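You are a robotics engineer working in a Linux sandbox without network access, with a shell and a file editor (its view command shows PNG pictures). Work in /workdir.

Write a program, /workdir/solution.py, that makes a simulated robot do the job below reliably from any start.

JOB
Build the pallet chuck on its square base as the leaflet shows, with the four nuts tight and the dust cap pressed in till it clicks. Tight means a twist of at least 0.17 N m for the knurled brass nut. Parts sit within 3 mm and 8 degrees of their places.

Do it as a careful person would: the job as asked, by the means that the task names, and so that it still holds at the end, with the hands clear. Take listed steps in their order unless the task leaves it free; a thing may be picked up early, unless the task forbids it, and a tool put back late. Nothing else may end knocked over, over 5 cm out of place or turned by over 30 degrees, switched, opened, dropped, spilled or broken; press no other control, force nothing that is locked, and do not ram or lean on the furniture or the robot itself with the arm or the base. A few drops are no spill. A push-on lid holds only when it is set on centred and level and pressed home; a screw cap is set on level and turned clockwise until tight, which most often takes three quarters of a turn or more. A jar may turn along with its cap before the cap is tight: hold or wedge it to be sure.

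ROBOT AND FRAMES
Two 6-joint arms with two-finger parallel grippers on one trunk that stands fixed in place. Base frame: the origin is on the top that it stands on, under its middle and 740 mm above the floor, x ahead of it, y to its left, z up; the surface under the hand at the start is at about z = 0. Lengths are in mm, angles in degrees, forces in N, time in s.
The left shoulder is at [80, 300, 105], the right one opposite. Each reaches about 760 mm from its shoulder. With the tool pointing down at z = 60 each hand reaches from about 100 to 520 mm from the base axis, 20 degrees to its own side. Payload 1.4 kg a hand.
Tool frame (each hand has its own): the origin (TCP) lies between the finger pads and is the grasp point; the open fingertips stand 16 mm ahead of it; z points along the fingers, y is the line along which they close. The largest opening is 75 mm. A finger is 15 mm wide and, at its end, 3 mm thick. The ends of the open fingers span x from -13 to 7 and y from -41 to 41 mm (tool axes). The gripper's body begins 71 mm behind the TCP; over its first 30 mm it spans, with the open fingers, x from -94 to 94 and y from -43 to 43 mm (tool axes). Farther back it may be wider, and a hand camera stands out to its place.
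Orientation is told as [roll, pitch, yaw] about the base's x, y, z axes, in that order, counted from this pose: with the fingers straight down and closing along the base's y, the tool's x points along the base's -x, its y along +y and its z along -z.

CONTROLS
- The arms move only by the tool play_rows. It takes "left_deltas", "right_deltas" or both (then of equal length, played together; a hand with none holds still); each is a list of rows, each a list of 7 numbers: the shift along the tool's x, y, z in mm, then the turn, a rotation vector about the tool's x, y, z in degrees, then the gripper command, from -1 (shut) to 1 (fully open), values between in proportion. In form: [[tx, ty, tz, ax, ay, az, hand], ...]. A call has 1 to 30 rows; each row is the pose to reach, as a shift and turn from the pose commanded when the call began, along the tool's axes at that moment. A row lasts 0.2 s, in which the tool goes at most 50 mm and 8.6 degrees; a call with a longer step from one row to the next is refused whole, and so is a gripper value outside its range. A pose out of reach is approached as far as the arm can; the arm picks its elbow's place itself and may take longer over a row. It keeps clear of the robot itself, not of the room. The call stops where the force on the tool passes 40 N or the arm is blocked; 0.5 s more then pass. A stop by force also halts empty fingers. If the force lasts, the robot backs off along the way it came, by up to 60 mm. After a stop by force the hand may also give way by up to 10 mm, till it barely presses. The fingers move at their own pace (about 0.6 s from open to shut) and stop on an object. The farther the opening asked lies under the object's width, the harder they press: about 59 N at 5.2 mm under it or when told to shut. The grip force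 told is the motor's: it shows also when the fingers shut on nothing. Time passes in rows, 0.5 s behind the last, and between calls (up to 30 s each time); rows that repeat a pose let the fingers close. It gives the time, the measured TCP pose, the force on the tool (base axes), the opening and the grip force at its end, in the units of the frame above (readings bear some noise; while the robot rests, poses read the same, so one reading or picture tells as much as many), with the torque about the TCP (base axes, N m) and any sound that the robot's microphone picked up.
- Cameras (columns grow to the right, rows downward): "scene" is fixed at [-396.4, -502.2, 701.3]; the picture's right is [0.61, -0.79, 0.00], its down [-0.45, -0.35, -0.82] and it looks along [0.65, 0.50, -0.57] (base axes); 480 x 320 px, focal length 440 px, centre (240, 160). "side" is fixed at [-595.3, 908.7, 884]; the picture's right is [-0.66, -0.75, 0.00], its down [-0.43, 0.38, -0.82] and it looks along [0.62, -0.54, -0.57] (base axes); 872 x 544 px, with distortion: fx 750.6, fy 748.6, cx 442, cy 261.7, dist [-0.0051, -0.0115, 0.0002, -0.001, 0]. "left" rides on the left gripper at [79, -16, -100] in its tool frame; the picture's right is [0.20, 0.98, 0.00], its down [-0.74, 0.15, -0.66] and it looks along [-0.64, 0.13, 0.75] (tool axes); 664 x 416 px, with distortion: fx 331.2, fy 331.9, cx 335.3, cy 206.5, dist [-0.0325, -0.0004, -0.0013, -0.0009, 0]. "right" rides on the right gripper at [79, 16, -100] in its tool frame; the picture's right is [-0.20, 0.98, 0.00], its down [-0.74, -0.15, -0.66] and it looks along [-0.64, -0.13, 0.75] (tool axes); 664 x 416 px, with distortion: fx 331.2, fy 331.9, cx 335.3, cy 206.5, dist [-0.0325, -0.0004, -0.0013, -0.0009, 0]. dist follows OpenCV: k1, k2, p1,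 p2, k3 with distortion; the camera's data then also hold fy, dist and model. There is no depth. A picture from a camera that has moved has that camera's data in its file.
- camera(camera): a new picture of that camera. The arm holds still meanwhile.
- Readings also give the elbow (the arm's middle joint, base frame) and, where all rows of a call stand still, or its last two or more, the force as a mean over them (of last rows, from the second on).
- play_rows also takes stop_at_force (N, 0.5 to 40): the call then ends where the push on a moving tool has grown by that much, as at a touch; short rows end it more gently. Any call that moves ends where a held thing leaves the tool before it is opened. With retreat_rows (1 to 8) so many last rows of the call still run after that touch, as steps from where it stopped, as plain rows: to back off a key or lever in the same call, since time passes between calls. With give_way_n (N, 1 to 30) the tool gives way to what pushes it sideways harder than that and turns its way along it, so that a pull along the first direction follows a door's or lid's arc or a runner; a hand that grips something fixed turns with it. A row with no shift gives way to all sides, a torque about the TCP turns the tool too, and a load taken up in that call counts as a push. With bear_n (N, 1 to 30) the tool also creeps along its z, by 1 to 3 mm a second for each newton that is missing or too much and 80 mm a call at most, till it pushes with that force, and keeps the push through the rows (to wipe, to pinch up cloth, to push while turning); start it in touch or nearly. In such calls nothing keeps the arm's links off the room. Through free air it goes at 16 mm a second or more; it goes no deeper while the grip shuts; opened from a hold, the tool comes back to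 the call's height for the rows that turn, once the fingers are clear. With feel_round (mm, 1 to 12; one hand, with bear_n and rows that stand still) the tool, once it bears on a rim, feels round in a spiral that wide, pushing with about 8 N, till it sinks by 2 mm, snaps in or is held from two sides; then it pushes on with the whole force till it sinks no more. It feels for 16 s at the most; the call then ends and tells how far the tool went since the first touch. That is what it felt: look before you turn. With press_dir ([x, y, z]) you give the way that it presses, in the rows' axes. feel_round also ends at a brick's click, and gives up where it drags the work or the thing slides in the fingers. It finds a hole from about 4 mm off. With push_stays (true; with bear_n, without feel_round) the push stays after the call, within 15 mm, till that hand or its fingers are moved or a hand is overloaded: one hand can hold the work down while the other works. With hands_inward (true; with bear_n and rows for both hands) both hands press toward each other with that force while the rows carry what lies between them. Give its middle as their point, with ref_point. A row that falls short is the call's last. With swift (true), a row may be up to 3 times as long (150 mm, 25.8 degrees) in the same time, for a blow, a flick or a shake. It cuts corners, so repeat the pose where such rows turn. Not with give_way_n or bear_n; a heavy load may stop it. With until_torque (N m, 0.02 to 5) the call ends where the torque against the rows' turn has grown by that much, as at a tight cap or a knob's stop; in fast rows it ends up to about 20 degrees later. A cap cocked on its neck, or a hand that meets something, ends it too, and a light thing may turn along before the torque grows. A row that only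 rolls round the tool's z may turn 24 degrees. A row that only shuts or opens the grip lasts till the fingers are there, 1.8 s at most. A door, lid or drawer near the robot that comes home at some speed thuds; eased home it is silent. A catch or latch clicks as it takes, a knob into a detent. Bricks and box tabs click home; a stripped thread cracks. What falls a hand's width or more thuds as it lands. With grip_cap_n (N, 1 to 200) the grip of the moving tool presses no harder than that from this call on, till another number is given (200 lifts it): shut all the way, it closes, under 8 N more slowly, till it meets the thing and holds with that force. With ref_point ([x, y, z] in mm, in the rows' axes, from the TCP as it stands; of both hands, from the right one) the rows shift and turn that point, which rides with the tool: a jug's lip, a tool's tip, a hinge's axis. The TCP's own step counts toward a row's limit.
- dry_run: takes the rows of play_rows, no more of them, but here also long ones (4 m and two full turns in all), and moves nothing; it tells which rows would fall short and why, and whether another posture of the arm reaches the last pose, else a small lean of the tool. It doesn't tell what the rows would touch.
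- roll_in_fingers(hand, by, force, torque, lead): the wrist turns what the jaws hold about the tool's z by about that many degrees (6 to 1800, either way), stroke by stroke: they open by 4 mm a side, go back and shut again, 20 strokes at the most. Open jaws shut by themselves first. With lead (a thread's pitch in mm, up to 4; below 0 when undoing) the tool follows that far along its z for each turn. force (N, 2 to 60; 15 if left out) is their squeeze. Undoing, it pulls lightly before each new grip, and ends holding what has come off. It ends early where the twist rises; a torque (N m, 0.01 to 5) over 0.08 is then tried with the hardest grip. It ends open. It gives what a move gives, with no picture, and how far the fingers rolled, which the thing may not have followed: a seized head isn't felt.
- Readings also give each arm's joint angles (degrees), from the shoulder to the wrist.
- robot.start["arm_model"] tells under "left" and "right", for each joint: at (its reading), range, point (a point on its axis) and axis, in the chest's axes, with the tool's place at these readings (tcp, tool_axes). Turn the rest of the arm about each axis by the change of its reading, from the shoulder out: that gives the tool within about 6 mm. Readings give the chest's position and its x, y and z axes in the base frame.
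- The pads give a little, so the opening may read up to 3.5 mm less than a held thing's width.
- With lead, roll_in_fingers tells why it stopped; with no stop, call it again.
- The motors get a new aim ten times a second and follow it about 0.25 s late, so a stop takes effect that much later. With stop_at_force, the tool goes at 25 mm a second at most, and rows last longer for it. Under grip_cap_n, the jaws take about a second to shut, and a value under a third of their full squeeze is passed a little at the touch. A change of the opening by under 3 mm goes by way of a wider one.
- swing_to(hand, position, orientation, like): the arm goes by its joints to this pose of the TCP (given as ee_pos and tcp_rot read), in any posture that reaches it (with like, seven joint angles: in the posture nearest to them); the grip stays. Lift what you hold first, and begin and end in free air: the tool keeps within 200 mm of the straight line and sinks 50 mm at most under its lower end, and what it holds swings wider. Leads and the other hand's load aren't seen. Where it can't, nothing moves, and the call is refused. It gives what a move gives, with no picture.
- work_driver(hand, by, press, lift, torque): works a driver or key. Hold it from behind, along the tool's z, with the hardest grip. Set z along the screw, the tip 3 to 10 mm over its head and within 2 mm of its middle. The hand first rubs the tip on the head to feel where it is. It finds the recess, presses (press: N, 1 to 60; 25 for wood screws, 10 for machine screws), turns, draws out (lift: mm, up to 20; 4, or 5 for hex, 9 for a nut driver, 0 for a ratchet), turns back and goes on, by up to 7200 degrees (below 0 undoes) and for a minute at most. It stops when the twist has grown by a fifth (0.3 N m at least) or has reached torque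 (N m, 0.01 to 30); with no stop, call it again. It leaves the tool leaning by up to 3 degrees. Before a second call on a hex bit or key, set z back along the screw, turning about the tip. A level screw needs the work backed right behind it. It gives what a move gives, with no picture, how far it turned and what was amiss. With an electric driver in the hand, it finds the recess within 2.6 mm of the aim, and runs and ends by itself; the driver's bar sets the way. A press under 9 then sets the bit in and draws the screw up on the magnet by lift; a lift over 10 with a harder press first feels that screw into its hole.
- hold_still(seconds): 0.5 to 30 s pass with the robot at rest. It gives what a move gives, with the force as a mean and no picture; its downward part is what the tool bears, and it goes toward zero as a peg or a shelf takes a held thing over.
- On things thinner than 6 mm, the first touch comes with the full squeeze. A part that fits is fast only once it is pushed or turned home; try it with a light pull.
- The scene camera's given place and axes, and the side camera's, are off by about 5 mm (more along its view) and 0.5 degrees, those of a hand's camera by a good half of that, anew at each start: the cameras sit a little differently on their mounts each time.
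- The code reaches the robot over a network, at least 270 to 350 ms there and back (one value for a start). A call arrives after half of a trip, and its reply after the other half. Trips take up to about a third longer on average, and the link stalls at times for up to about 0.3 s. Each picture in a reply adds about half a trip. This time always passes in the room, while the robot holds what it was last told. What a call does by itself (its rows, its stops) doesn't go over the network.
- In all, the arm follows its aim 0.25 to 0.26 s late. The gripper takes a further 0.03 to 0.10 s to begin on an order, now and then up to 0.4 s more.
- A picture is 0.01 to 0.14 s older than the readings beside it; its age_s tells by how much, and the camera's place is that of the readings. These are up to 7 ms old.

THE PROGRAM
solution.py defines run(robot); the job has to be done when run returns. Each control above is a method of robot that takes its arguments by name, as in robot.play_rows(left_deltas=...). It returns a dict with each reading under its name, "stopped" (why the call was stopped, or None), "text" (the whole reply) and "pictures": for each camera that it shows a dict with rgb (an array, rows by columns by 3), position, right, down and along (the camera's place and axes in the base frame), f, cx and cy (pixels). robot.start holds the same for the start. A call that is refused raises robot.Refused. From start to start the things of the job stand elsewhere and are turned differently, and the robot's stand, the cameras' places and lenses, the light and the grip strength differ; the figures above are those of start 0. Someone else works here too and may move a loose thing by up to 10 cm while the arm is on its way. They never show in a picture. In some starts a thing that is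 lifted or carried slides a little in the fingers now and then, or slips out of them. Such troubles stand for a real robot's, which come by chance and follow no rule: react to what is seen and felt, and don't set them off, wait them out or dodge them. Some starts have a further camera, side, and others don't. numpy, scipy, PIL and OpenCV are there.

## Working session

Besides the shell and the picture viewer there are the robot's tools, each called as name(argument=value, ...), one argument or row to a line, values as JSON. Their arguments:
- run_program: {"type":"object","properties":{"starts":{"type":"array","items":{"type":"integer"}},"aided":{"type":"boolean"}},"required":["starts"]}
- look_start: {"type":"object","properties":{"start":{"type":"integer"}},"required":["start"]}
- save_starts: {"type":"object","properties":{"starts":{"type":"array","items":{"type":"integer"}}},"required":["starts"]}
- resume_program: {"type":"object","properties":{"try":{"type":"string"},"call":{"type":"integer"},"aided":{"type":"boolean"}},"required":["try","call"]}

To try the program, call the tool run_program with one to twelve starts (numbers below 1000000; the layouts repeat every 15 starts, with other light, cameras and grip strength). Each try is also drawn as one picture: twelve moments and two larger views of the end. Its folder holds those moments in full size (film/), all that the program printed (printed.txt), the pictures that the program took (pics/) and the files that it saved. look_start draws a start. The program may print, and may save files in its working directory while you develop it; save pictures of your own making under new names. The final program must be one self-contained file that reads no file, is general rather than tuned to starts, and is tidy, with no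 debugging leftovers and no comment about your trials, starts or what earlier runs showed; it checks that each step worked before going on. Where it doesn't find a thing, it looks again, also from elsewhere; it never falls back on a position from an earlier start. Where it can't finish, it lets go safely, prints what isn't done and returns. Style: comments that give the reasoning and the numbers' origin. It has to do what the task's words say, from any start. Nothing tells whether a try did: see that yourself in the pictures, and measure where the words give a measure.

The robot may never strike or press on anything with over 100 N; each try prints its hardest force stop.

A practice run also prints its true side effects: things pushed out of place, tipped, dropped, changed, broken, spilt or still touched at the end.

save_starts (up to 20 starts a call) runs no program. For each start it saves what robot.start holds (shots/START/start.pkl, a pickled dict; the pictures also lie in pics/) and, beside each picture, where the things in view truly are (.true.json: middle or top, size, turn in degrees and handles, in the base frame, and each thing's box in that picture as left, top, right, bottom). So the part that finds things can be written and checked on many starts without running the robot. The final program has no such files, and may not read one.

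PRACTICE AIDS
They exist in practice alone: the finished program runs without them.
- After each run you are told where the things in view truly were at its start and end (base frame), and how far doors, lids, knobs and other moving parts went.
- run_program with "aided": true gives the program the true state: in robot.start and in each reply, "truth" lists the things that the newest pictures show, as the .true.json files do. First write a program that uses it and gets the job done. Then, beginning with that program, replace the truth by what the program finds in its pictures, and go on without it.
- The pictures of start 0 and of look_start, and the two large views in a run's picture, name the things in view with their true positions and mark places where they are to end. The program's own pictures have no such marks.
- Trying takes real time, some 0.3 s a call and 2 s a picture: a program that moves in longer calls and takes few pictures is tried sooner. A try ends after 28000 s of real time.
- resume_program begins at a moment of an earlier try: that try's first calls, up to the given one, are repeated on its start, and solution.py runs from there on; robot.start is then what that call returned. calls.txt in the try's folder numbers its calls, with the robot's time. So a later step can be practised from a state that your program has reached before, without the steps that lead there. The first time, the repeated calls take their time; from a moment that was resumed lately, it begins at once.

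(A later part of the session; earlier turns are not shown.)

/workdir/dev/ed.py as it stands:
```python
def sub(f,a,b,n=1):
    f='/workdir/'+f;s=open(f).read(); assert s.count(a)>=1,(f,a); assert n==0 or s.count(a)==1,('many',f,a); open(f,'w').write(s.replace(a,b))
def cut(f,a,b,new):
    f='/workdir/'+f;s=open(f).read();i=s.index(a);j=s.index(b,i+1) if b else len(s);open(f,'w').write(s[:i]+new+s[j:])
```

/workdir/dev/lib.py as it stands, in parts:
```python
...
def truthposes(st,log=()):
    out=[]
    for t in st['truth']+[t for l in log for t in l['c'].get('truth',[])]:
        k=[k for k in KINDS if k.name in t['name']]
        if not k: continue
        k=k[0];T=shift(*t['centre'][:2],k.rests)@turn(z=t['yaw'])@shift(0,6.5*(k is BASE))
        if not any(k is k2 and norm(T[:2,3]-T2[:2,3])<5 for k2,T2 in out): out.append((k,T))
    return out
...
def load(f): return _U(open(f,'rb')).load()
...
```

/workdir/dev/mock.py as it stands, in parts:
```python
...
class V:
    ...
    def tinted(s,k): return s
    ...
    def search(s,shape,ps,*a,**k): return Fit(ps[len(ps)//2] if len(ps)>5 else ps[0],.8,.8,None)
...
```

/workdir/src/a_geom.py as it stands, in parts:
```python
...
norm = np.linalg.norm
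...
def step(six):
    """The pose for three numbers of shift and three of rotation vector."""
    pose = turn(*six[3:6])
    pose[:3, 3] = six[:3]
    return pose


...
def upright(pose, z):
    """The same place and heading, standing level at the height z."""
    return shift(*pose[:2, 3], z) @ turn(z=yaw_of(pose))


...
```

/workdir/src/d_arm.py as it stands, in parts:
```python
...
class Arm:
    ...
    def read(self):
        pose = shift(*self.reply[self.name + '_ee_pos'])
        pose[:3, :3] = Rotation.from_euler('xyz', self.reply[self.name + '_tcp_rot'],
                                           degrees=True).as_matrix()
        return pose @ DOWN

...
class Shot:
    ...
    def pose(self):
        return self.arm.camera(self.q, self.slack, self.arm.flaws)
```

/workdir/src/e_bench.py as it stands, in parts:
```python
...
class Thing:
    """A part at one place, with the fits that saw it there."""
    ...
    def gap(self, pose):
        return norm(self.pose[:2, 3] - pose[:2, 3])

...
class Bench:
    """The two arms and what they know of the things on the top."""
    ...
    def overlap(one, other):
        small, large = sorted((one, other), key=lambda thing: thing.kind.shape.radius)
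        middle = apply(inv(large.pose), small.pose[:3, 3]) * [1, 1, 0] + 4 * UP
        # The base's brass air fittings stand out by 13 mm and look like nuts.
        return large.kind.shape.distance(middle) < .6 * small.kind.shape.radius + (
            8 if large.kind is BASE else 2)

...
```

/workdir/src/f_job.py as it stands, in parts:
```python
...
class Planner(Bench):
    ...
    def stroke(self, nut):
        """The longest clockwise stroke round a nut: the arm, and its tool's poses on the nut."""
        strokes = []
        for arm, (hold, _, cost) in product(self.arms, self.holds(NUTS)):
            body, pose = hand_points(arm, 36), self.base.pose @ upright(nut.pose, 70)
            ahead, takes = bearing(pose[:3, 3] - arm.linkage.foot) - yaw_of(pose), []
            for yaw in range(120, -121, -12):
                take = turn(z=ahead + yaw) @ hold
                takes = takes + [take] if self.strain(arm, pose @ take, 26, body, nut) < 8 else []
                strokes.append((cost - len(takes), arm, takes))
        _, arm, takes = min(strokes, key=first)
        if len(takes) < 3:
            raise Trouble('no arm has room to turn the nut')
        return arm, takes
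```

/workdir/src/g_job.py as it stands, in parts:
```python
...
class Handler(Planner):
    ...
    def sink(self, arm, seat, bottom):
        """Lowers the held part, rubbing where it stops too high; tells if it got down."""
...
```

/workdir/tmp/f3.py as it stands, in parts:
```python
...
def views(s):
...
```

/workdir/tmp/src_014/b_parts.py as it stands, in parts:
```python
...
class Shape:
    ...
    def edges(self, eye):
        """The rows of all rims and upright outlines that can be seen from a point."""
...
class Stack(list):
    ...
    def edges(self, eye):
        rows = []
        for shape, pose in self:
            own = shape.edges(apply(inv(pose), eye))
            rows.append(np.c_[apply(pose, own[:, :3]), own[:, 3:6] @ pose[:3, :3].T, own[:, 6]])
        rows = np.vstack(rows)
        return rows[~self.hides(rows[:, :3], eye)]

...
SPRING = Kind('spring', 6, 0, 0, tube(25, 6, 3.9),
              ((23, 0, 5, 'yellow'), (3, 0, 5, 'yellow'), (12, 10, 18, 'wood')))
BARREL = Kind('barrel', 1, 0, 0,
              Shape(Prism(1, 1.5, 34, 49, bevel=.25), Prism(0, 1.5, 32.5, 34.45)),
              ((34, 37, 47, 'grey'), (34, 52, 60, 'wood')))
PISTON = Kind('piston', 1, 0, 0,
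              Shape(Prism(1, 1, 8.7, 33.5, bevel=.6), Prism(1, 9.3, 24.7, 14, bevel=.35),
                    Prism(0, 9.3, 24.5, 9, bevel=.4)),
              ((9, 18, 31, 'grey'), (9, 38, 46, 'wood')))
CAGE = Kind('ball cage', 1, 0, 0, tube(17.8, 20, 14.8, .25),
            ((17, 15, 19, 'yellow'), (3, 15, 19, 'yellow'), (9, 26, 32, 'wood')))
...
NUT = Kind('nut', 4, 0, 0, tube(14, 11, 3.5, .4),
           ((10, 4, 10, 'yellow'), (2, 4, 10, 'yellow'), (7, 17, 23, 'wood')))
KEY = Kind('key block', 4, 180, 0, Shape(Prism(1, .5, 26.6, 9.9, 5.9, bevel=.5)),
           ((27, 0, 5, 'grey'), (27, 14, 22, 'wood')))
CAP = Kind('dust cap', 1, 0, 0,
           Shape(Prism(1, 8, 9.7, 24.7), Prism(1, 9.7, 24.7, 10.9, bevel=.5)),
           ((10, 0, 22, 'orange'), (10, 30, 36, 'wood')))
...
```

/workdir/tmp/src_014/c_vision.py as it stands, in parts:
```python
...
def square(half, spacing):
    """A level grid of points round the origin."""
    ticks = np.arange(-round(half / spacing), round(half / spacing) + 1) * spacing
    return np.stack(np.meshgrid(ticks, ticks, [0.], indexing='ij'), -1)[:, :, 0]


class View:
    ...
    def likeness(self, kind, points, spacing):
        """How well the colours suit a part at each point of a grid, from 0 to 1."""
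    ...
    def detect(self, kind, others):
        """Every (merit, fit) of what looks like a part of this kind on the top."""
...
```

```bash
cd /workdir && cat src/g_job.py; cat dev/tail.py dev/build.py dev/show.py dev/lib.py dev/replay.py dev/mock.py
```

```text
# -------------------------------------------------------------------------------- handling

class Handler(Planner):
    """Picks parts and puts them down, watching them and the base all the while."""

    def pick(self, step, plan):
        arm, thing, kind = plan.arm, plan.thing, step.kind
        others = self.solids(thing)
        above = kind.shape.height - step.low + 4
        arm.asked, arm.force = min(75, plan.width + 14), 200
        self.travel(arm, arm.reach(shift(z=above + 12) @ thing.pose @ plan.take))
        for rise, shifts, tolerance in ((above, square(13, .6), 2), (0, square(2, .5), .7)):
            view = arm.look()
            fit = view.tinted(kind).search(kind.shape, [upright(thing.pose, thing.rests)], shifts,
                                           (3, 3, .7, .3, .3, 5 if kind.period else .01), others)
            trace('pick', view, [(kind.shape, fit.pose)], fit, between(thing.pose, fit.pose))  # dev
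            if fit.score < .35:
                self.forget(thing)
                raise Trouble(f'the {kind.name} is not where it was')
            thing.pose = upright(fit.pose, fit.pose[2, 3])
            arm.settle(shift(z=rise) @ thing.pose @ plan.take, tolerance)
        arm.grip(0, step.force)
        say('grip', between(thing.pose @ plan.take, arm.tool), state(arm))  # dev
        self.forget(thing)
        if not -4 < arm.opening - plan.width < 3:  # the pads give by up to 3.5 mm
            raise Trouble(f'the fingers missed the {kind.name}')
        arm.held = Thing(kind, inv(plan.take))
        arm.held.pose[::2, 3] = (inv(arm.tool) @ thing.pose)[::2, 3]  # the pads centre it in y
        arm.lift(30)
        arm.hang_free()
        self.see_held(arm, arm.look(), fresh=True)

    def see_held(self, arm, view, fresh=False):
        """Finds how the part lies in the fingers. As they shut it may roll along the pads;
        later it may slide down between them, and turn about their line."""
        kind, part = arm.held.kind, arm.tool @ arm.held.pose
        if arm.opening < 5:
            raise Trouble(f'the {kind.name} has slipped out of the fingers')
        pivot = arm.tool @ shift(z=10)
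        pivot = pivot @ turn(y=bearing((part[:3, 2] @ pivot[:3, :3])[[2, 0]])) @ DOWN
        shape = Stack([(kind.shape, inv(pivot) @ part)])
        others = [(Hull(finger), arm.tool) for finger in
                  fingers(np.vstack([FINGER, FINGER_ROOT]), arm.opening)]
        others.append((self.built(), self.base.pose))
        seen = view.unblocked().tinted(kind)
        lean = .3 if kind.shape.radius < 15 else 1.5
        xs, zs = (np.arange(-5, 5.1, .4), [0]) if fresh else ([-1, 0, 1], np.arange(-12, 6, .5))
        angles = (0,) if kind is SPRING else (0, -4, 4, -8, 8)  # too little shows of a spring
        still = seen.fit(shape, pivot, (.5, .15, .2, lean, 1, lean), others, reaches=(3, 2, 2))
        moved = seen.search(shape, [pivot @ turn(y=angle) for angle in angles],
                            np.array([x * pivot[:3, 0] + z * UP for x in xs for z in zs]),
                            (1, .15, .3 if fresh else 2, lean, 2, lean), others, tries=3)
        fit = moved if moved.score > still.score + (0 if fresh else .07) else still
        trace('held', view, [(shape, fit.pose)], fit, still.score, between(pivot, fit.pose))  # dev
        arm.held.pose = inv(arm.tool) @ fit.pose @ shape[0][1]

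    def see_base(self, arm, view):
        """Measures the base anew, as this camera sees it; tells if it is still about there."""
        others = [(arm.held.kind.shape, arm.tool @ arm.held.pose)] if arm.held else []
        built = self.built()
        for shifts, yaws in ((square(4, .5), [0]), (square(16, 1), range(-12, 13, 4))):
            fit = view.search(built, [upright(self.base.pose, 0) @ turn(z=yaw) for yaw in yaws],
                              shifts, (3, 3, 2, .3, .3, 2), others)
            trace('base', view, [(built, fit.pose)] + others, fit, between(self.base.pose, fit.pose))  # dev
            if fit.shown < .15:
                return True  # the held part hides it, so there is nothing to learn
            if fit.score > .42:
                self.base.pose = fit.pose
                return True
        return False

    def find_base(self, arm):
        """Looks for the base, with all that is on it, as far as it may have been moved."""
        built, old = self.built(), upright(self.base.pose, 0)
        for view in self.circle(arm, old[:3, 3] + 40 * UP, (0, -70, 70)):
            fit = view.search(built, [old @ turn(z=yaw) for yaw in range(-48, 49, 8)],
                              square(120, 2.5), (5, 5, 2, .3, .3, 5), tries=4, reaches=(6, 4, 3, 2))
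            trace('refind', view, [(built, fit.pose)], fit, between(self.base.pose, fit.pose))  # dev
            if fit.score > .45 and fit.shown > .3:
                self.base.pose = fit.pose
                return

    def observe(self, arm):
        view = arm.look()
        if arm.held:
            self.see_held(arm, view)
        if not self.see_base(arm, view):
            self.find_base(arm)
            raise Trouble('the base is not where it was')
        return view

    def over(self, arm, seat, z):
        """The tool's pose that has the held part over its seat, at a height on the base."""
        return self.base.pose @ shift(z=z - seat[2, 3]) @ seat @ inv(arm.held.pose)

    def height(self, arm):
        return (inv(self.base.pose) @ arm.tool @ arm.held.pose)[2, 3]

    def approach(self, step, arm, seat):
        if step.kind is COVER:  # held over the base, the cover hides all of it
            self.travel(arm, arm.eased(self.over(arm, seat, 105) @ shift(0, 110 * arm.side, 0)))
            self.observe(arm)
        self.travel(arm, arm.reach(self.over(arm, seat, self.passing(step))) + arm.hang)
        self.observe(arm)
        if step.rim:
            arm.settle(self.over(arm, seat, self.passing(step) - 3), 2)
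            arm.settle(self.over(arm, seat, 52), 1)
        arm.settle(self.over(arm, seat, step.entry + 6), 1)

    def sink(self, arm, seat, bottom):
        """Lowers the held part, rubbing where it stops too high; tells if it got down."""
        rubs = [4, 7]
        for _ in range(25):
            before = self.height(arm)
            if before < bottom + .5:
                break
            arm.line(self.over(arm, seat, max(before - 4, bottom - 1.5)), 3)
            say('down', self.height(arm), offset(self, arm, seat), state(arm))  # dev
            if before - self.height(arm) < .5:
                if before < bottom + 2 or not rubs:
                    break
                arm.rub(self.over(arm, seat, before - 2.5), rubs.pop(0))
                say('rub', self.height(arm), offset(self, arm, seat), state(arm))  # dev
        return self.height(arm) < bottom + 2.5

    def insert(self, step, arm, seat):
        self.approach(step, arm, seat)
        # The cap's catch holds it up halfway, till it is pressed.
        bottom = step.entry - 4.5 if step.kind is CAP else seat[2, 3]
        for _ in range(4):
            self.observe(arm)
            arm.settle(self.over(arm, seat, step.entry + 2.5), .4)
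            say('above', self.height(arm), offset(self, arm, seat), state(arm))  # dev
            if self.sink(arm, seat, bottom):
                return
            arm.line(self.over(arm, seat, step.entry + 6))
        raise Trouble(f'the {step.kind.name} does not go in')

    def set_down(self, arm, spot):
        """Stands the held part on the top."""
        self.travel(arm, arm.reach(self.over(arm, spot, 20)) + arm.hang)
        self.see_held(arm, arm.look())
        arm.settle(self.over(arm, spot, 5), 2)
        for _ in range(6):  # till it stands
            before = self.height(arm)
            arm.line(self.over(arm, spot, before - 3.5), 3)
            say('down', self.height(arm), state(arm))  # dev
            if before - self.height(arm) < .7:
                break
        pose = arm.tool @ arm.held.pose
        thing = Thing(arm.held.kind, upright(pose, 0))
        arm.let_go()
        self.loose.append(thing)
        self.last_seen = None

    def set_aside(self, arm):
        """Puts a part that could not be fitted on the nearest free place, for a new hold."""
        body, hold = hand_points(arm, arm.opening + 6), inv(arm.held.pose)
        ideal = (arm.tool[:3, 3] + arm.linkage.foot + [260, 0, 0]) / 2
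        spots = [spot @ turn(z=yaw) for spot in self.free_spots(arm.held.kind, ideal)
                 for yaw in range(0, 360, 15)]
        if not spots:
            raise Trouble(f'there is no room to put the {arm.held.kind.name} down')
        self.set_down(arm, min(spots, key=lambda spot: self.strain(
            arm, self.base.pose @ spot @ hold, 30, body, None)))


# ------------------------------------------------------------------------------------- job

class Job(Handler):
    """Goes through the leaflet, checks each step, and starts it afresh after any trouble."""
    TRIES, TROUBLES = 9, 45  # for one action, and in all: past these it is a lost cause
    SEATED = 70.55  # a nut's height on the cover
    TIGHT = .27  # N m beyond the friction: the .17 asked for and the reading's scatter

    def __init__(self, robot):
        super().__init__(robot)
        self.troubles = 0
        self.friction = {arm: [] for arm in self.arms}  # twists read on nuts that turn freely

    def persist(self, action, *arguments):
        self.shunned = []
        for tries in range(self.TRIES):
            try:
                if tries:
                    self.recover()
                else: checkpoint(self)  # dev
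                return action(*arguments)
            except Trouble as trouble:
                say('TROUBLE', trouble, self.active.q)  # dev
                self.troubles += 1
                if (tries + 1 == self.TRIES or self.troubles > self.TROUBLES
                        or isinstance(trouble, Hopeless)):
                    raise
                print(f'Trying again: {trouble}.')
                self.shunned.append((self.active, self.goal))

    def recover(self):
        """Leaves the working hand empty and in free air."""
        arm = self.active
        if arm.held:
            self.last_seen = arm.tool[:3, 3] * [1, 1, 0]
            arm.grip(0, arm.force)  # empty fingers now shut all the way
        if arm.held and arm.opening > 5:
            arm.lift(25)
            self.set_aside(arm)
        else:
            arm.let_go()

    def free_seats(self, step):
        return [seat for seat in step.seats if not any(
            thing.kind is step.kind and thing.gap(seat) < 5 for thing in self.fitted)]

    def confirm(self, kind, seat, view, least):
        """Counts a part as fitted if the view shows it in its seat."""
        thing = Thing(kind, seat)
        self.fitted.append(thing)
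        if self.see_base(view.shot.arm, view):
            pose = self.base.pose @ seat
            proud = 8 if kind is CAP else 3  # the cap is yet to be pressed home
            fit = view.tinted(kind).search(kind.shape, [pose], np.outer(range(-1, proud), UP),
                                           (.4, .4, 1.5, 2, 2, 2), self.solids(thing))
            off = between(pose, fit.pose)
            trace('done', view, [(kind.shape, fit.pose)], fit, off)  # dev
            if fit.score > least and fit.shown > .25 and all(abs(off[:5]) < [3, 3, proud, 8, 8]):
                self.last_seen = None
                return True
        self.fitted.remove(thing)
        return False

    def look_round(self, step):
        """Looks for a lost part round the place where it was last seen. It may have fallen
        right into its seat."""
        near, self.last_seen = self.last_seen, None
        arm = min(self.arms, key=lambda arm: norm(near - arm.linkage.foot))
        views = list(self.circle(arm, near, (-70, 0, 70)))
        self.gather(views, [step.kind], self.solids())
        if self.missing(step.kind) and self.base.gap(shift(*near)) < 120:
            self.find_base(arm)
            for view, seat in product(views, self.free_seats(step)):
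                if self.confirm(step.kind, seat, view, .5):
                    break

    def fit_part(self, step):
        """Brings one part of a step to its seat."""
        seats = self.free_seats(step)
        if self.last_seen is not None:
            self.look_round(step)
            if len(self.free_seats(step)) < len(seats):
                return
        for detour in (True, False):
            plan, final = self.route(step, self.find(step.kind), seats, detour)
            self.pick(step, plan)
            if final:
                break
            self.set_down(plan.arm, plan.seat)
        self.insert(step, plan.arm, plan.seat)
        self.last_seen = self.base.pose[:3, 3]
        plan.arm.let_go()
        if not self.confirm(step.kind, upright(plan.seat, seats[0][2, 3]), plan.arm.look(), .4):
            raise Trouble(f'the {step.kind.name} does not show in its place')

    def see_nut(self, arm, nut):
        """Measures how high a nut is on its stud."""
        view = self.observe(arm)
        fit = view.search(NUT.shape, [self.base.pose @ upright(nut.pose, self.SEATED)],
                          np.outer(np.arange(-1.6, 8, .4), UP), (.1, .1, 3, .3, .3, .01),
                          self.solids(nut))
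        trace('nut', view, [(NUT.shape, fit.pose)], fit, (inv(self.base.pose) @ fit.pose)[2, 3], arm.robot.time)  # dev
        if fit.score < .35:
            raise Trouble('the nut does not show on its stud')
        nut.pose = upright(nut.pose, (inv(self.base.pose) @ fit.pose)[2, 3])

    def twist(self, arm, nut, take, limit):
        """Twists a nut with the hardest grip, up to a torque; returns the torques read. The
        wrist gives way by a degree for each .18 N m, so such small steps cannot overdo it."""
        arm.grip(0)
        torques = []
        for angle in (2.5, 5, 7.5, 10):
            arm.play([arm.reach(self.base.pose @ nut.pose @ turn(z=-angle) @ take)])
            say('twist', angle, np.array(arm.reply[arm.name + '_moment']) * 100, (arm.q - arm.aim)[5], state(arm))  # dev
            torques.append(arm.twist)
            if arm.twist > limit:
                break
        return torques

    def screw(self, nut, tight):
        """Turns a nut down stroke by stroke, till it is tight or else just off the cover."""
        arm, takes = self.stroke(nut)
        say('STROKE', arm.name, len(takes), 180 - tilt_of(takes[0]))  # dev
        arm.asked, arm.force = 36, 200
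        self.travel(arm, arm.reach(shift(z=20) @ self.base.pose @ nut.pose @ takes[0]))
        self.see_nut(arm, nut)
        arm.settle(self.base.pose @ nut.pose @ takes[0], 1.2)
        lead = (len(takes) - 1) * 12 / 360  # of a stroke; the thread's pitch is 1 mm
        stuck = False
        for count in range(int(10 / lead)):
            left = nut.pose[2, 3] - self.SEATED
            if not tight and left < (2 if stuck else lead + .1):
                break
< truncated lines 301-350 >
...ed or arm.push > 35:
                break
        arm.let_go()
        if not arm.clicked:
            raise Trouble('the dust cap does not click')

    def build(self):
        """Does the job, and returns what is left undone."""
        undone = [f'{step.kind.name} not fitted' for step in STEPS]
        try:
            self.persist(self.survey)
            for step in STEPS:
                for arm in self.arms:
                    arm.clicked = False
                for _ in step.seats:
                    self.persist(self.fit_part, step)
                if step is NUTS:
                    undone[0] = 'nuts not tight'
                    self.tighten_nuts()
                if step is CAPPING and not any(arm.clicked for arm in self.arms):
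                    undone[0] = 'dust cap not pressed home'
                    self.persist(self.press_cap)
                undone.pop(0)
        except Trouble as trouble:
            print(f'Giving up: {trouble}.')
        return undone

    def stand_clear(self):
        """Puts down what a hand still holds, and takes both hands away from the work."""
        if self.active.held or self.active.asked == 0:
            self.recover()
        for arm in self.arms:
            self.park(arm)


def run(robot):
    job = Job(robot)
    undone = job.build()
    try:
        job.troubles = 0
        job.persist(job.stand_clear)
    except Trouble as trouble:
        undone.append(f'hands not clear ({trouble})')
    print('Not done: ' + ', '.join(undone) + '.' if undone else 'The chuck is built.')


# ---- development hooks
import pickle, os, time, traceback, io, sys
np.set_printoptions(suppress=True, precision=1, linewidth=200, legacy='1.25')
_T0 = time.time(); _N = [0, 0]; _LOG = open('log.txt', 'w'); _R = []
def say(*a):
    print(f'{_N[0]}', *[f'{x:.2f}' if isinstance(x, (float, np.floating)) else ' '.join(str(x).split()) if isinstance(x, np.ndarray) else x for x in a], file=_LOG, flush=True)
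def state(arm):
    lag = (arm.linkage.forward(arm.q) - arm.linkage.forward(arm.aim))[:3, 3]
    return ' '.join(f'lag{lag} F{np.array(arm.reply[arm.name + "_wrist_force"]).round()} w{arm.opening}'.split())
def offset(job, arm, seat):
    return (DOWN[:3, :3] @ arm.tool[:3, :3].T @ ((arm.tool @ arm.held.pose - job.base.pose @ shift(z=job.height(arm) - seat[2, 3]) @ seat)[:3, 3]))[:2]
def trace(tag, v, items, fit=None, *more):
    say(tag, *((fit.score, fit.shown) if fit else ()), *more)
    _N[1] += 1
    os.makedirs('tr', exist_ok=True)
    v2 = dict(pose=v.pose, focal=v.focal, centre=v.centre, distortion=v.distortion, open=np.packbits(v.open > .5), png=cv2.imencode('.png', v.rgb)[1] if getattr(v, 'saved', None) is None else v.saved)
    name = f'tr/{_N[0]:04d}_{_N[1]:04d}_{tag}.pkl'
    if getattr(v, 'saved', None) is None: v.saved = name
    arm = v.shot.arm
    _dump((v2, items, dict(arm=arm.name, tool=arm.tool, opening=arm.opening, wood=arm.window.wood)), name)
class _P(pickle.Pickler):
    def persistent_id(self, o):
        if isinstance(o, _Proxy): return 'robot'
        if isinstance(o, type) and globals().get(o.__name__) is o and o.__module__ == __name__: return 'c' + o.__name__
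        for i, k in enumerate(KINDS):
            if o is k: return f'k{i}'
            if o is k.shape: return f's{i}'
class _U(pickle.Unpickler):
    def persistent_load(self, p):
        return _R[0] if p == 'robot' else globals()[p[1:]] if p[0] == 'c' else KINDS[int(p[1:])] if p[0] == 'k' else KINDS[int(p[1:])].shape
def _dump(o, name):
    with open(name, 'wb') as f: _P(f).dump(o)
def checkpoint(job):
    if job.clutter is None: return
    for a in job.arms:
        for k in ('rgb', 'light', 'grain', 'colours'): a.window.__dict__.pop(k, None)
    c = job.clutter; job.clutter = np.uint8((c == 0).sum(2))
    _dump(job, f'state_{_N[0]}.pkl'); job.clutter = c
    say('CHECKPOINT real', round(time.time() - _T0), 'sim', round(_R[0].time))
class _Abort(BaseException): pass
class _Proxy:
    def __init__(self, r): self.r = r; self.start = r.start; self.Refused = r.Refused; self.time = 0; self.txt = open('texts.txt', 'w')
    def __getattr__(self, k):
        def call(**kw):
            if time.time() - _T0 > LIMIT: raise _Abort('GUARD: real time is up')
            try: rep = getattr(self.r, k)(**kw)
            except self.Refused as e:
                say('REFUSED', k, e); raise
            _N[0] += 1; self.time = rep.get('time', self.time)
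            extra = [l for l in rep['text'].split('\n') if not l.startswith(('left_', 'right_', 'chest', 'time'))]
            print(_N[0], k, {a: b for a, b in kw.items() if 'deltas' not in a}, extra, file=self.txt, flush=True)
            if rep.get('stopped') or 'sound' in rep['text'] or (k != 'dry_run' and any('joints allow' not in l and l != 'taken' for l in extra)): say('  !!', k, extra)
            return rep
        return call
_run = run
def run(robot):
    robot = _Proxy(robot); _R.append(robot)
    try:
        if RESUME:
            job = _U(io.BytesIO(__import__('zlib').decompress(__import__('base64').b64decode(RESUME[1])))).load(); _N[0] = RESUME[0]
            job.clutter = np.float32(job.CELL * distance_transform_edt(np.arange(50) >= job.clutter[..., None]))
            (globals().get('experiment') or Job.build)(job)
        elif 'experiment' in globals():
            experiment(Job(robot))
        else: _run(robot)
    except (Exception, _Abort):
        say(traceback.format_exc()); print(traceback.format_exc()[-300:])
    say('END real', round(time.time() - _T0), 'sim', round(robot.time))
"""python dev/build.py [final] limit=MINUTES [exp=FILE] [resume=runs/X/state_N.pkl]"""
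import sys,glob,zlib,base64,re
a=dict((x.split('=')+[1])[:2] for x in sys.argv[1:])
s='\n\n\n'.join(open(f).read().strip('\n') for f in sorted(glob.glob('/workdir/src/*.py')))+'\n'
if 'final' in a: s=''.join(l for l in s.splitlines(True) if not l.rstrip().endswith('# dev'))
else:
    s+=open('/workdir/dev/tail.py').read()
    s+='RESUME = '+(repr((int(re.findall(r'state_(\d+)',a['resume'])[0]),base64.b64encode(zlib.compress(open(a['resume'],'rb').read())))) if 'resume' in a else 'None')+'\n'
    s+=f'LIMIT = {int(a["limit"])*60}\n'
    if 'exp' in a: s+=open(a['exp']).read()
compile(s,'solution.py','exec');open('/workdir/solution.py','w').write(s);print(len(s.splitlines()),'lines',len(s),'bytes')
"""python dev/show.py RUN pattern... [s=scale c=crop n=cols raw=1]"""
exec(open('/workdir/dev/lib.py').read())
if os.path.exists("/workdir/tmp/m.png"): os.remove("/workdir/tmp/m.png")
a=dict(x.split('=') for x in sys.argv[2:] if '=' in x);pats=[x for x in sys.argv[2:] if '=' not in x]
fs=[f for p in pats for f in sorted(glob.glob(f'/workdir/runs/{sys.argv[1]}/tr/{p}*.pkl'))]
ims=[];L=[]
for f in fs:
    v,items,m=loadtr(f);sc=float(a.get('s',2));c=int(a.get('c',0))
    im=cv2.resize(v.rgb,None,fx=sc,fy=sc,interpolation=cv2.INTER_CUBIC);cen=np.array([332,208])*sc
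    for k,(sh,T) in enumerate(items):
        rows=v.edges(sh,T,[it for j,it in enumerate(items) if j!=k])[0]
        if not len(rows): continue
        uv=(v.project(apply(T,rows[:,:3]))+.5)*sc-.5
        if k==0: cen=(uv.max(0)+uv.min(0))/2
        if 'raw' not in a:
            for u in uv: cv2.circle(im,(int(round(u[0])),int(round(u[1]))),1 if sc>2 else 0,[(0,255,0),(255,0,255),(0,255,255)][k%3],-1)
    if 'tip' in a: cen=v.project(apply(m['tool'],[0,0,15]))*sc
    if c:
        x=int(np.clip(cen[0]-c//2,0,im.shape[1]-c));y=int(np.clip(cen[1]-c//2,0,im.shape[0]-c));im=im[y:y+c,x:x+c]
    ims.append(im[::-1,::-1]);L.append(f.split('/')[-3].split('start')[1]+':'+os.path.basename(f)[:-4])
mont(ims,int(a.get('n',4)),labels=L);print(len(ims))
import pickle,glob,sys,time,os
sys.path.insert(0,'/workdir/dev')
from mont import mont
for _f in sorted(glob.glob('/workdir/src/*.py')): exec(compile(open(_f).read(),_f,'exec'))
np.set_printoptions(suppress=True,precision=2,linewidth=200,legacy='1.25')
def readpose(r,h):
    T=shift(*r[h+'_ee_pos']);T[:3,:3]=Rotation.from_euler('xyz',r[h+'_tcp_rot'],degrees=True).as_matrix();return T@DOWN
def campose(p):
    T=shift(*p['position']);T[:3,:3]=Rotation.from_matrix(np.array([p['right'],p['down'],p['along']]).T).as_matrix();return T
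def draw(v,items,scale=2,crop=None,mask=False,flip=True):
    im=v.rgb.copy()
    if mask: im[v.open<.5]=im[v.open<.5]//2+np.uint8([0,0,90])
    im=cv2.resize(im,None,fx=scale,fy=scale,interpolation=cv2.INTER_CUBIC);U=[]
    for k,(sh,T) in enumerate(items):
        rows=v.edges(sh,T)[0];uv=(v.project(apply(T,rows[:,:3]))+.5)*scale-.5
        for u in uv: cv2.circle(im,(int(round(u[0])),int(round(u[1]))),1 if scale>2 else 0,[(0,255,0),(255,0,255),(0,255,255)][k%3],-1)
    if crop:
        sh,T=items[0];c=(v.project(apply(T,[0,0,sh.height/2]))*scale).astype(int)
        x=np.clip(c[0]-crop//2,0,im.shape[1]-crop);y=np.clip(c[1]-crop//2,0,im.shape[0]-crop);im=im[y:y+crop,x:x+crop]
    return im[::-1,::-1]
def truthposes(st,log=()):
    out=[]
    for t in st['truth']+[t for l in log for t in l['c'].get('truth',[])]:
        k=[k for k in KINDS if k.name in t['name']]
        if not k: continue
        k=k[0];T=shift(*t['centre'][:2],k.rests)@turn(z=t['yaw'])@shift(0,6.5*(k is BASE))
        if not any(k is k2 and norm(T[:2,3]-T2[:2,3])<5 for k2,T2 in out): out.append((k,T))
    return out
class _U(pickle.Unpickler):
    def persistent_load(self, p):
        return None if p == 'robot' else globals()[p[1:]] if p[0] == 'c' else KINDS[int(p[1:])] if p[0] == 'k' else KINDS[int(p[1:])].shape
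def load(f): return _U(open(f,'rb')).load()
def loadjob(f):
    job=load(f);job.clutter=np.float32(job.CELL*distance_transform_edt(np.arange(50)>=job.clutter[...,None]));return job
def loadtr(f):
    d,items,m=load(f);png=d['png']
    if isinstance(png,str): png=load(os.path.join(os.path.dirname(os.path.dirname(f)),png))[0]['png']
    v=View(dict(rgb=cv2.imdecode(png,1),f=d['focal'][0],fy=d['focal'][1],cx=d['centre'][0]+.5,cy=d['centre'][1]+.5,dist=d['distortion']),d['pose'],m['wood'])
    v.open=np.float32(np.unpackbits(d['open']).reshape(v.open.shape));return v,items,m
def say(*a): print(*a)
def trace(tag,v,items,fit=None,*more): print(tag,*(np.round([fit.score,fit.shown],2) if fit else ()),*more)
def state(a): return ''
def checkpoint(j): pass
exec(open('dev/lib.py').read())
cv2.setNumThreads(1)
S=[0,2,5,6,7,8,9,10,11,12,13,14]
def say(*a): pass
def job(s):
    st,log,_=pickle.load(open(f'runs/006_start{s}/log.pkl','rb'));t0=time.time()
    class R:
        start=st
        def camera(r,camera): return r.c
    r=R();b=Bench(r);A={a.name:a for a in b.arms}
    def view(l): r.c=l['c'];A[l['h']].note(l['r']);return A[l['h']].look()
    b.sweep=lambda aside:[view(l) for l in log if l['tag']=='survey']
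    q={h:[[l for l in log if l['tag']=='base' and l['h']==h][i] for i in(0,1,4,5)] for h in A}
    b.circle=lambda a,*_:(view(l) for l in q[a.name])
    b.survey();tr=truthposes(st,log);E=[];bad=[]
    for k,T in tr:
        d=min([t.gap(T) for t in [b.base]+b.loose if t.kind is k],default=999);E.append(d)
        if d>5: bad.append((k.name,T[:2,3],round(d)))
    print(s,round(time.time()-t0),len(b.loose),len(tr),[sum(x[0].arm is a for x in b.base.sightings) for a in b.arms],'err',np.median(E).round(1),bad,'few',[(t.kind.name,t.pose[:2,3].round(),len(t.sightings)) for t in b.loose if len(t.sightings)<2],flush=True)
    for a in b.arms: a.robot=None
    del b.sweep,b.circle
    pickle.dump(b,open(f'tmp/bench{s}.pkl','wb'))
    h=(b.clutter==0).sum(2);im=np.dstack([np.where(h>0,np.clip(70+h*12,0,255),0),b.bare*70,h*0]).astype(np.uint8);im=cv2.resize(im,None,fx=2,fy=2,interpolation=0)
    for t in [b.base]+b.loose:
        p=((t.pose[:3,3]-b.CORNER)/3).astype(int);cv2.circle(im,(int(p[1]),int(p[0])),int(t.kind.shape.prisms[0].a/3),(255,255,0) if t.kind is NUT else (255,255,255),1)
    return im[::-1,::-1]
if __name__=='__main__':
    from multiprocessing import Pool
    mont(Pool(2).map(job,S,1),3,labels=S)
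"""Offline run of the job's logic with perfect vision and following."""
exec(open('/workdir/dev/lib.py').read())
cv2.setNumThreads(1)
S=[int(x) for x in sys.argv[1:]] or [0,2,5,6,7,8,9,10,11,12,13,14]
def trace(*a): pass
def offset(*a): return ''
class V:
    def __init__(s,arm): s.shot=type('S',(),dict(arm=arm))
    def tinted(s,k): return s
    def unblocked(s): return s
    def fit(s,shape,p,*a,**k): return Fit(p,.8,.8,None)
    def search(s,shape,ps,*a,**k): return Fit(ps[len(ps)//2] if len(ps)>5 else ps[0],.8,.8,None)
def one(s):
    global say
    out=[]
    def say(*a):
        if a[0]=='PLAN': out.append(f'{a[1][-4:]}:{a[5][0]}{a[2]:.0f}'+('' if a[4] else f'(RELAY {a[3]:.0f})')+(f'/{a[7]:.0f}' if a[7]>1 else '')+(f'@{a[6].round()}' if a[2]>20 else ''))
        if a[0]=='STROKE': out.append(f'S{a[1][0]}{a[2]}')
        if a[0] in('TROUBLE','SKIP'): out.append(f'!!{a[1]}')
    b=pickle.load(open(f'/workdir/tmp/bench{s}.pkl','rb'));job=Job.__new__(Job);job.__dict__=b.__dict__
    job.__dict__.update(active=job.arms[0],last_seen=None,shunned=[],troubles=0,friction={a:[] for a in job.arms},survey=lambda:None,ghosts=[],goal=None)
    h=(job.clutter==0).sum(2);cells=job.CORNER+6*np.moveaxis(np.indices((170,280,1))[...,0],0,-1)
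    for a in job.arms: h*=(abs(cells-a.linkage.foot)[...,:2]>[48,112]).any(2)
    job.clutter=np.float32(6*distance_transform_edt(np.arange(50)>=h[...,None]))
    for t in job.loose+[job.base]: t.kind=[k for k in KINDS if k.name==t.kind.name][0]
    class R:
        time=0;n=0;width=0
        class Refused(Exception): pass
        def play_rows(r,grip_cap_n,swift,**k):
            (h,rows),=k.items();h=h[:-7];r.n+=1;prev=np.eye(4)
            for row in rows:
                d=between(prev,step(row[:6]));prev=step(row[:6])
                assert norm(d[:3])<=(150 if swift else 50) and norm(d[3:])<=(25.8 if swift else 8.6) and -1<=row[6]<=1,d
            r.time+=.2*len(rows)+.85;T=cmd[h]=cmd[h]@prev;w=(rows[-1][6]+1)*37.5
            nut=getattr(r,'nut',None)
            return {h+'_ee_pos':T[:3,3],h+'_tcp_rot':Rotation.from_matrix((T@DOWN)[:3,:3]).as_euler('xyz',degrees=True),h+'_gripper_width':w or r.width,'stopped':None,
                'text':'click' if job.fitted and job.fitted[-1].kind is CAP and T[2,3]<95 else '',h+'_wrist_force':[0,0,0],h+'_moment':[0,0,.5 if nut and nut.pose[2,3]<70.6 else .03]}
    r=R();cmd={}
    for a in job.arms:
        a.robot=r;a.clicked=False;a.aim=a.q=a.perch(35*a.side,190,0);cmd[a.name]=a.linkage.forward(a.aim);a.look=lambda a=a:V(a)
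    pick=job.pick
    def p(step,plan): r.width=plan.width-1;pick(step,plan)
    def see_nut(arm,nut): r.nut=nut;nut.pose=upright(nut.pose,max(70.55,nut.pose[2,3]))
    job.pick=p;job.see_nut=see_nut;job.sweep=lambda a:[];t0=time.time()
    u=job.build();job.stand_clear()
    print(s,job.base.pose[:2,3].round(),u,r.n,'calls',round(r.time),'s; cpu',round(time.time()-t0),' '.join(out),'\n',flush=True)
if __name__=='__main__':
    from multiprocessing import Pool
    Pool(2).map(one,S,1)
```

```bash
cd /workdir && sed -n 285,356p src/g_job.py; cat tmp/f3.py
```

```text
        return torques

    def screw(self, nut, tight):
        """Turns a nut down stroke by stroke, till it is tight or else just off the cover."""
        arm, takes = self.stroke(nut)
        say('STROKE', arm.name, len(takes), 180 - tilt_of(takes[0]))  # dev
        arm.asked, arm.force = 36, 200
        self.travel(arm, arm.reach(shift(z=20) @ self.base.pose @ nut.pose @ takes[0]))
        self.see_nut(arm, nut)
        arm.settle(self.base.pose @ nut.pose @ takes[0], 1.2)
        lead = (len(takes) - 1) * 12 / 360  # of a stroke; the thread's pitch is 1 mm
        stuck = False
        for count in range(int(10 / lead)):
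            left = nut.pose[2, 3] - self.SEATED
            if not tight and left < (2 if stuck else lead + .1):
                break
            if left > 2 and count == 1:
                self.friction[arm] += self.twist(arm, nut, takes[0], .6)
            elif left < (2 if stuck or not count else .5):
                limit = self.TIGHT + np.median(self.friction[arm] or .1)
                if self.twist(arm, nut, takes[0], limit)[-1] > limit:
                    break
            # A light grip slips before the nut is tight, so these strokes can be swift.
            there, back = ([arm.reach(shift(z=-press) @ self.base.pose @ nut.pose @ take)
                            for take in takes[:-1:2] + takes[-1:]] for press in (2, 0))
            arm.asked, arm.force = 0, 20
            arm.play([arm.aim] + there[1:], swift=True)
            say('stroke', np.array(arm.reply[arm.name + '_moment']) * 100, state(arm), arm.robot.time)  # dev
            arm.asked, arm.force = 36, 200
            arm.play([arm.aim] + back[-2::-1], swift=True)
            nut.pose = shift(z=-lead) @ nut.pose
            if count % 3 == 2 or left < 2:
                self.see_nut(arm, nut)
                stuck = nut.pose[2, 3] - self.SEATED > left - lead / 3
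        else:
            raise Trouble('the nut does not get tight')
        arm.let_go()

    def tighten_nuts(self):
        """Crosswise, twice round. The first nut is left loose at first: tightened alone it
        would lever the cover up over the barrel's rim."""
        nuts = [thing for xy in STUDS for thing in self.fitted
                if thing.kind is NUT and thing.gap(shift(*xy)) < 5]
        for count, nut in enumerate(nuts * 2):
            self.persist(self.screw, nut, count > 0)

    def press_cap(self):
        """Presses the cap down by its knob, ever harder, till the catch is heard."""
        cap, options = self.fitted[-1], []
        for arm, (hold, width, cost), yaw in product(self.arms, self.holds(CAPPING),
                                                     range(0, 360, 15)):
            take = turn(z=yaw) @ shift(z=2) @ hold
            options.append((cost + self.strain(arm, self.base.pose @ cap.pose @ take, 20,
                                               hand_points(arm, width + 14), cap), arm, take))
        _, arm, take = min(options, key=first)
        arm.asked, arm.force = CAPPING.width + 14, 200
        self.travel(arm, arm.reach(shift(z=20) @ self.base.pose @ cap.pose @ take))
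        self.observe(arm)
        tool = self.base.pose @ cap.pose @ take
        arm.settle(tool, 1)
        arm.grip(0)
        # The arm presses with about 1 N for each mm; at 40 N it would stop by itself.
        for depth in range(6, 61, 3):
            arm.play([arm.reach(shift(z=-depth) @ tool)], 3)
            say('press', depth, between(tool, arm.tool), state(arm))  # dev
            if arm.clicked or arm.push > 35:
                break
        arm.let_go()
        if not arm.clicked:
            raise Trouble('the dust cap does not click')

    def build(self):
exec(open('dev/lib.py').read())
def views(s):
    st,log,_=pickle.load(open(f'runs/006_start{s}/log.pkl','rb'));b=pickle.load(open(f'tmp/bench{s}.pkl','rb'));A={a.name:a for a in b.arms}
    for t in b.loose+[b.base]: t.kind=[k for k in KINDS if k.name==t.kind.name][0]
    class R:
        def camera(r,camera): return r.c
    r=R();V=[]
    for l in [l for l in log if l['tag']=='survey']+[[l for l in log if l['tag']=='base' and l['h']==h][i] for h in A for i in(0,1,4,5)]:
        a=A[l['h']];a.robot=r;r.c=l['c'];a.note(l['r']);V.append(a.look())
    return b,V
if __name__=='__main__':
  b,V=views(10);ims=[];L=[]
  for i,v in enumerate(V):
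    for m,f in v.detect(KEY,()):
        if m>.4: print(i,f.pose[:2,3].round(),round(m,2),round(f.score,2),end=' | ')
  for xy in ((215,-107),[t for t in b.loose if t.kind is KEY and t.pose[1,3]>200][0].pose[:2,3]):
    T=shift(*xy);vs=sorted([v for v in V if v.edges(KEY.shape,T)[1]>.8],key=lambda v:norm(v.pose[:3,3]-T[:3,3]))[:4]
    ims+=[draw(v,[(KEY.shape,T)],2,crop=300) for v in vs]
  b,V=views(7)
  ims+=[draw(v,[(BASE.shape,b.base.pose)],1,crop=300) for v in V[18:22]]
  mont(ims,4)
```

```bash
cd /workdir && cat > tmp/ed1.py <<'E'
exec(open('dev/ed.py').read())
sub('src/f_job.py',"26, body, nut) < 8 else []","26, body, nut) < 12 else []")
sub('src/g_job.py',"""            if self.sink(arm, seat, bottom):
                return
""","""            if self.sink(arm, seat, bottom):
                return
            if step.kind is CAP and _ == 1: return  # dev
""")
sub('src/g_job.py',"proud = 8 if","proud = 9 if")
E
python tmp/ed1.py; python dev/build.py limit=75
cat > tmp/f4.py <<'E'
exec(open('tmp/f3.py').read().split("if __name__")[0])
cv2.setNumThreads(1)
def one(s):
    b,V=views(s);st,log,_=pickle.load(open(f'runs/006_start{s}/log.pkl','rb'));tr=truthposes(st,log);out=[]
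    for kind in (KEY,NUT,SPRING,CAGE,CAP,PISTON,BARREL):
        found=[(m,f,v) for v in V for m,f in v.detect(kind,())];found.sort(key=lambda e:-e[0])
        while found:
            th,best=Thing(kind,upright(found[0][1].pose,kind.rests)),{}
            for m,f,v in found:
                if th.gap(f.pose)<9 and v not in best: best[v]=m
            found=[e for e in found if th.gap(e[1].pose)>=9]
            merit=sum(m**2 for m in list(best.values())[:3])
            if any(Bench.overlap(th,o) for o in [b.base]+b.loose if not(o.kind is kind and o.gap(th.pose)<9)): continue
            sc=[]
            for v in sorted(V,key=lambda v:norm(v.pose[:3,3]-th.pose[:3,3])):
                if len(sc)<6 and v.edges(kind.shape,th.pose)[1]>.7:
                    f=v.tinted(kind).search(kind.shape,[th.pose],square(3,1),(2,2,1,.4,.4,5))
                    pts=square(1.5*kind.shape.radius+10,2)+th.pose[:3,3];lk=v.likeness(kind,pts,2);n=len(lk)//2
                    sc.append((f.score,lk[n-1:n+2,n-1:n+2].max(),norm(v.pose[:3,3]-th.pose[:3,3])))
            out.append((s,kind.name,th.pose[:2,3],merit,any(k is kind and th.gap(T)<9 for k,T in tr),any(o.kind is kind and o.gap(th.pose)<9 for o in b.loose),np.array(sc)))
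    return out
from multiprocessing import Pool
pickle.dump(sum(Pool(2).map(one,[0,2,5,6,7,8,9,10,11,12,13,14],1),[]),open('tmp/cands.pkl','wb'))
E
export OMP_NUM_THREADS=1 OPENBLAS_NUM_THREADS=1; (nohup nice python tmp/f4.py > tmp/f4.out 2>&1 &)
```

```text
1744 lines 87214 bytes
```

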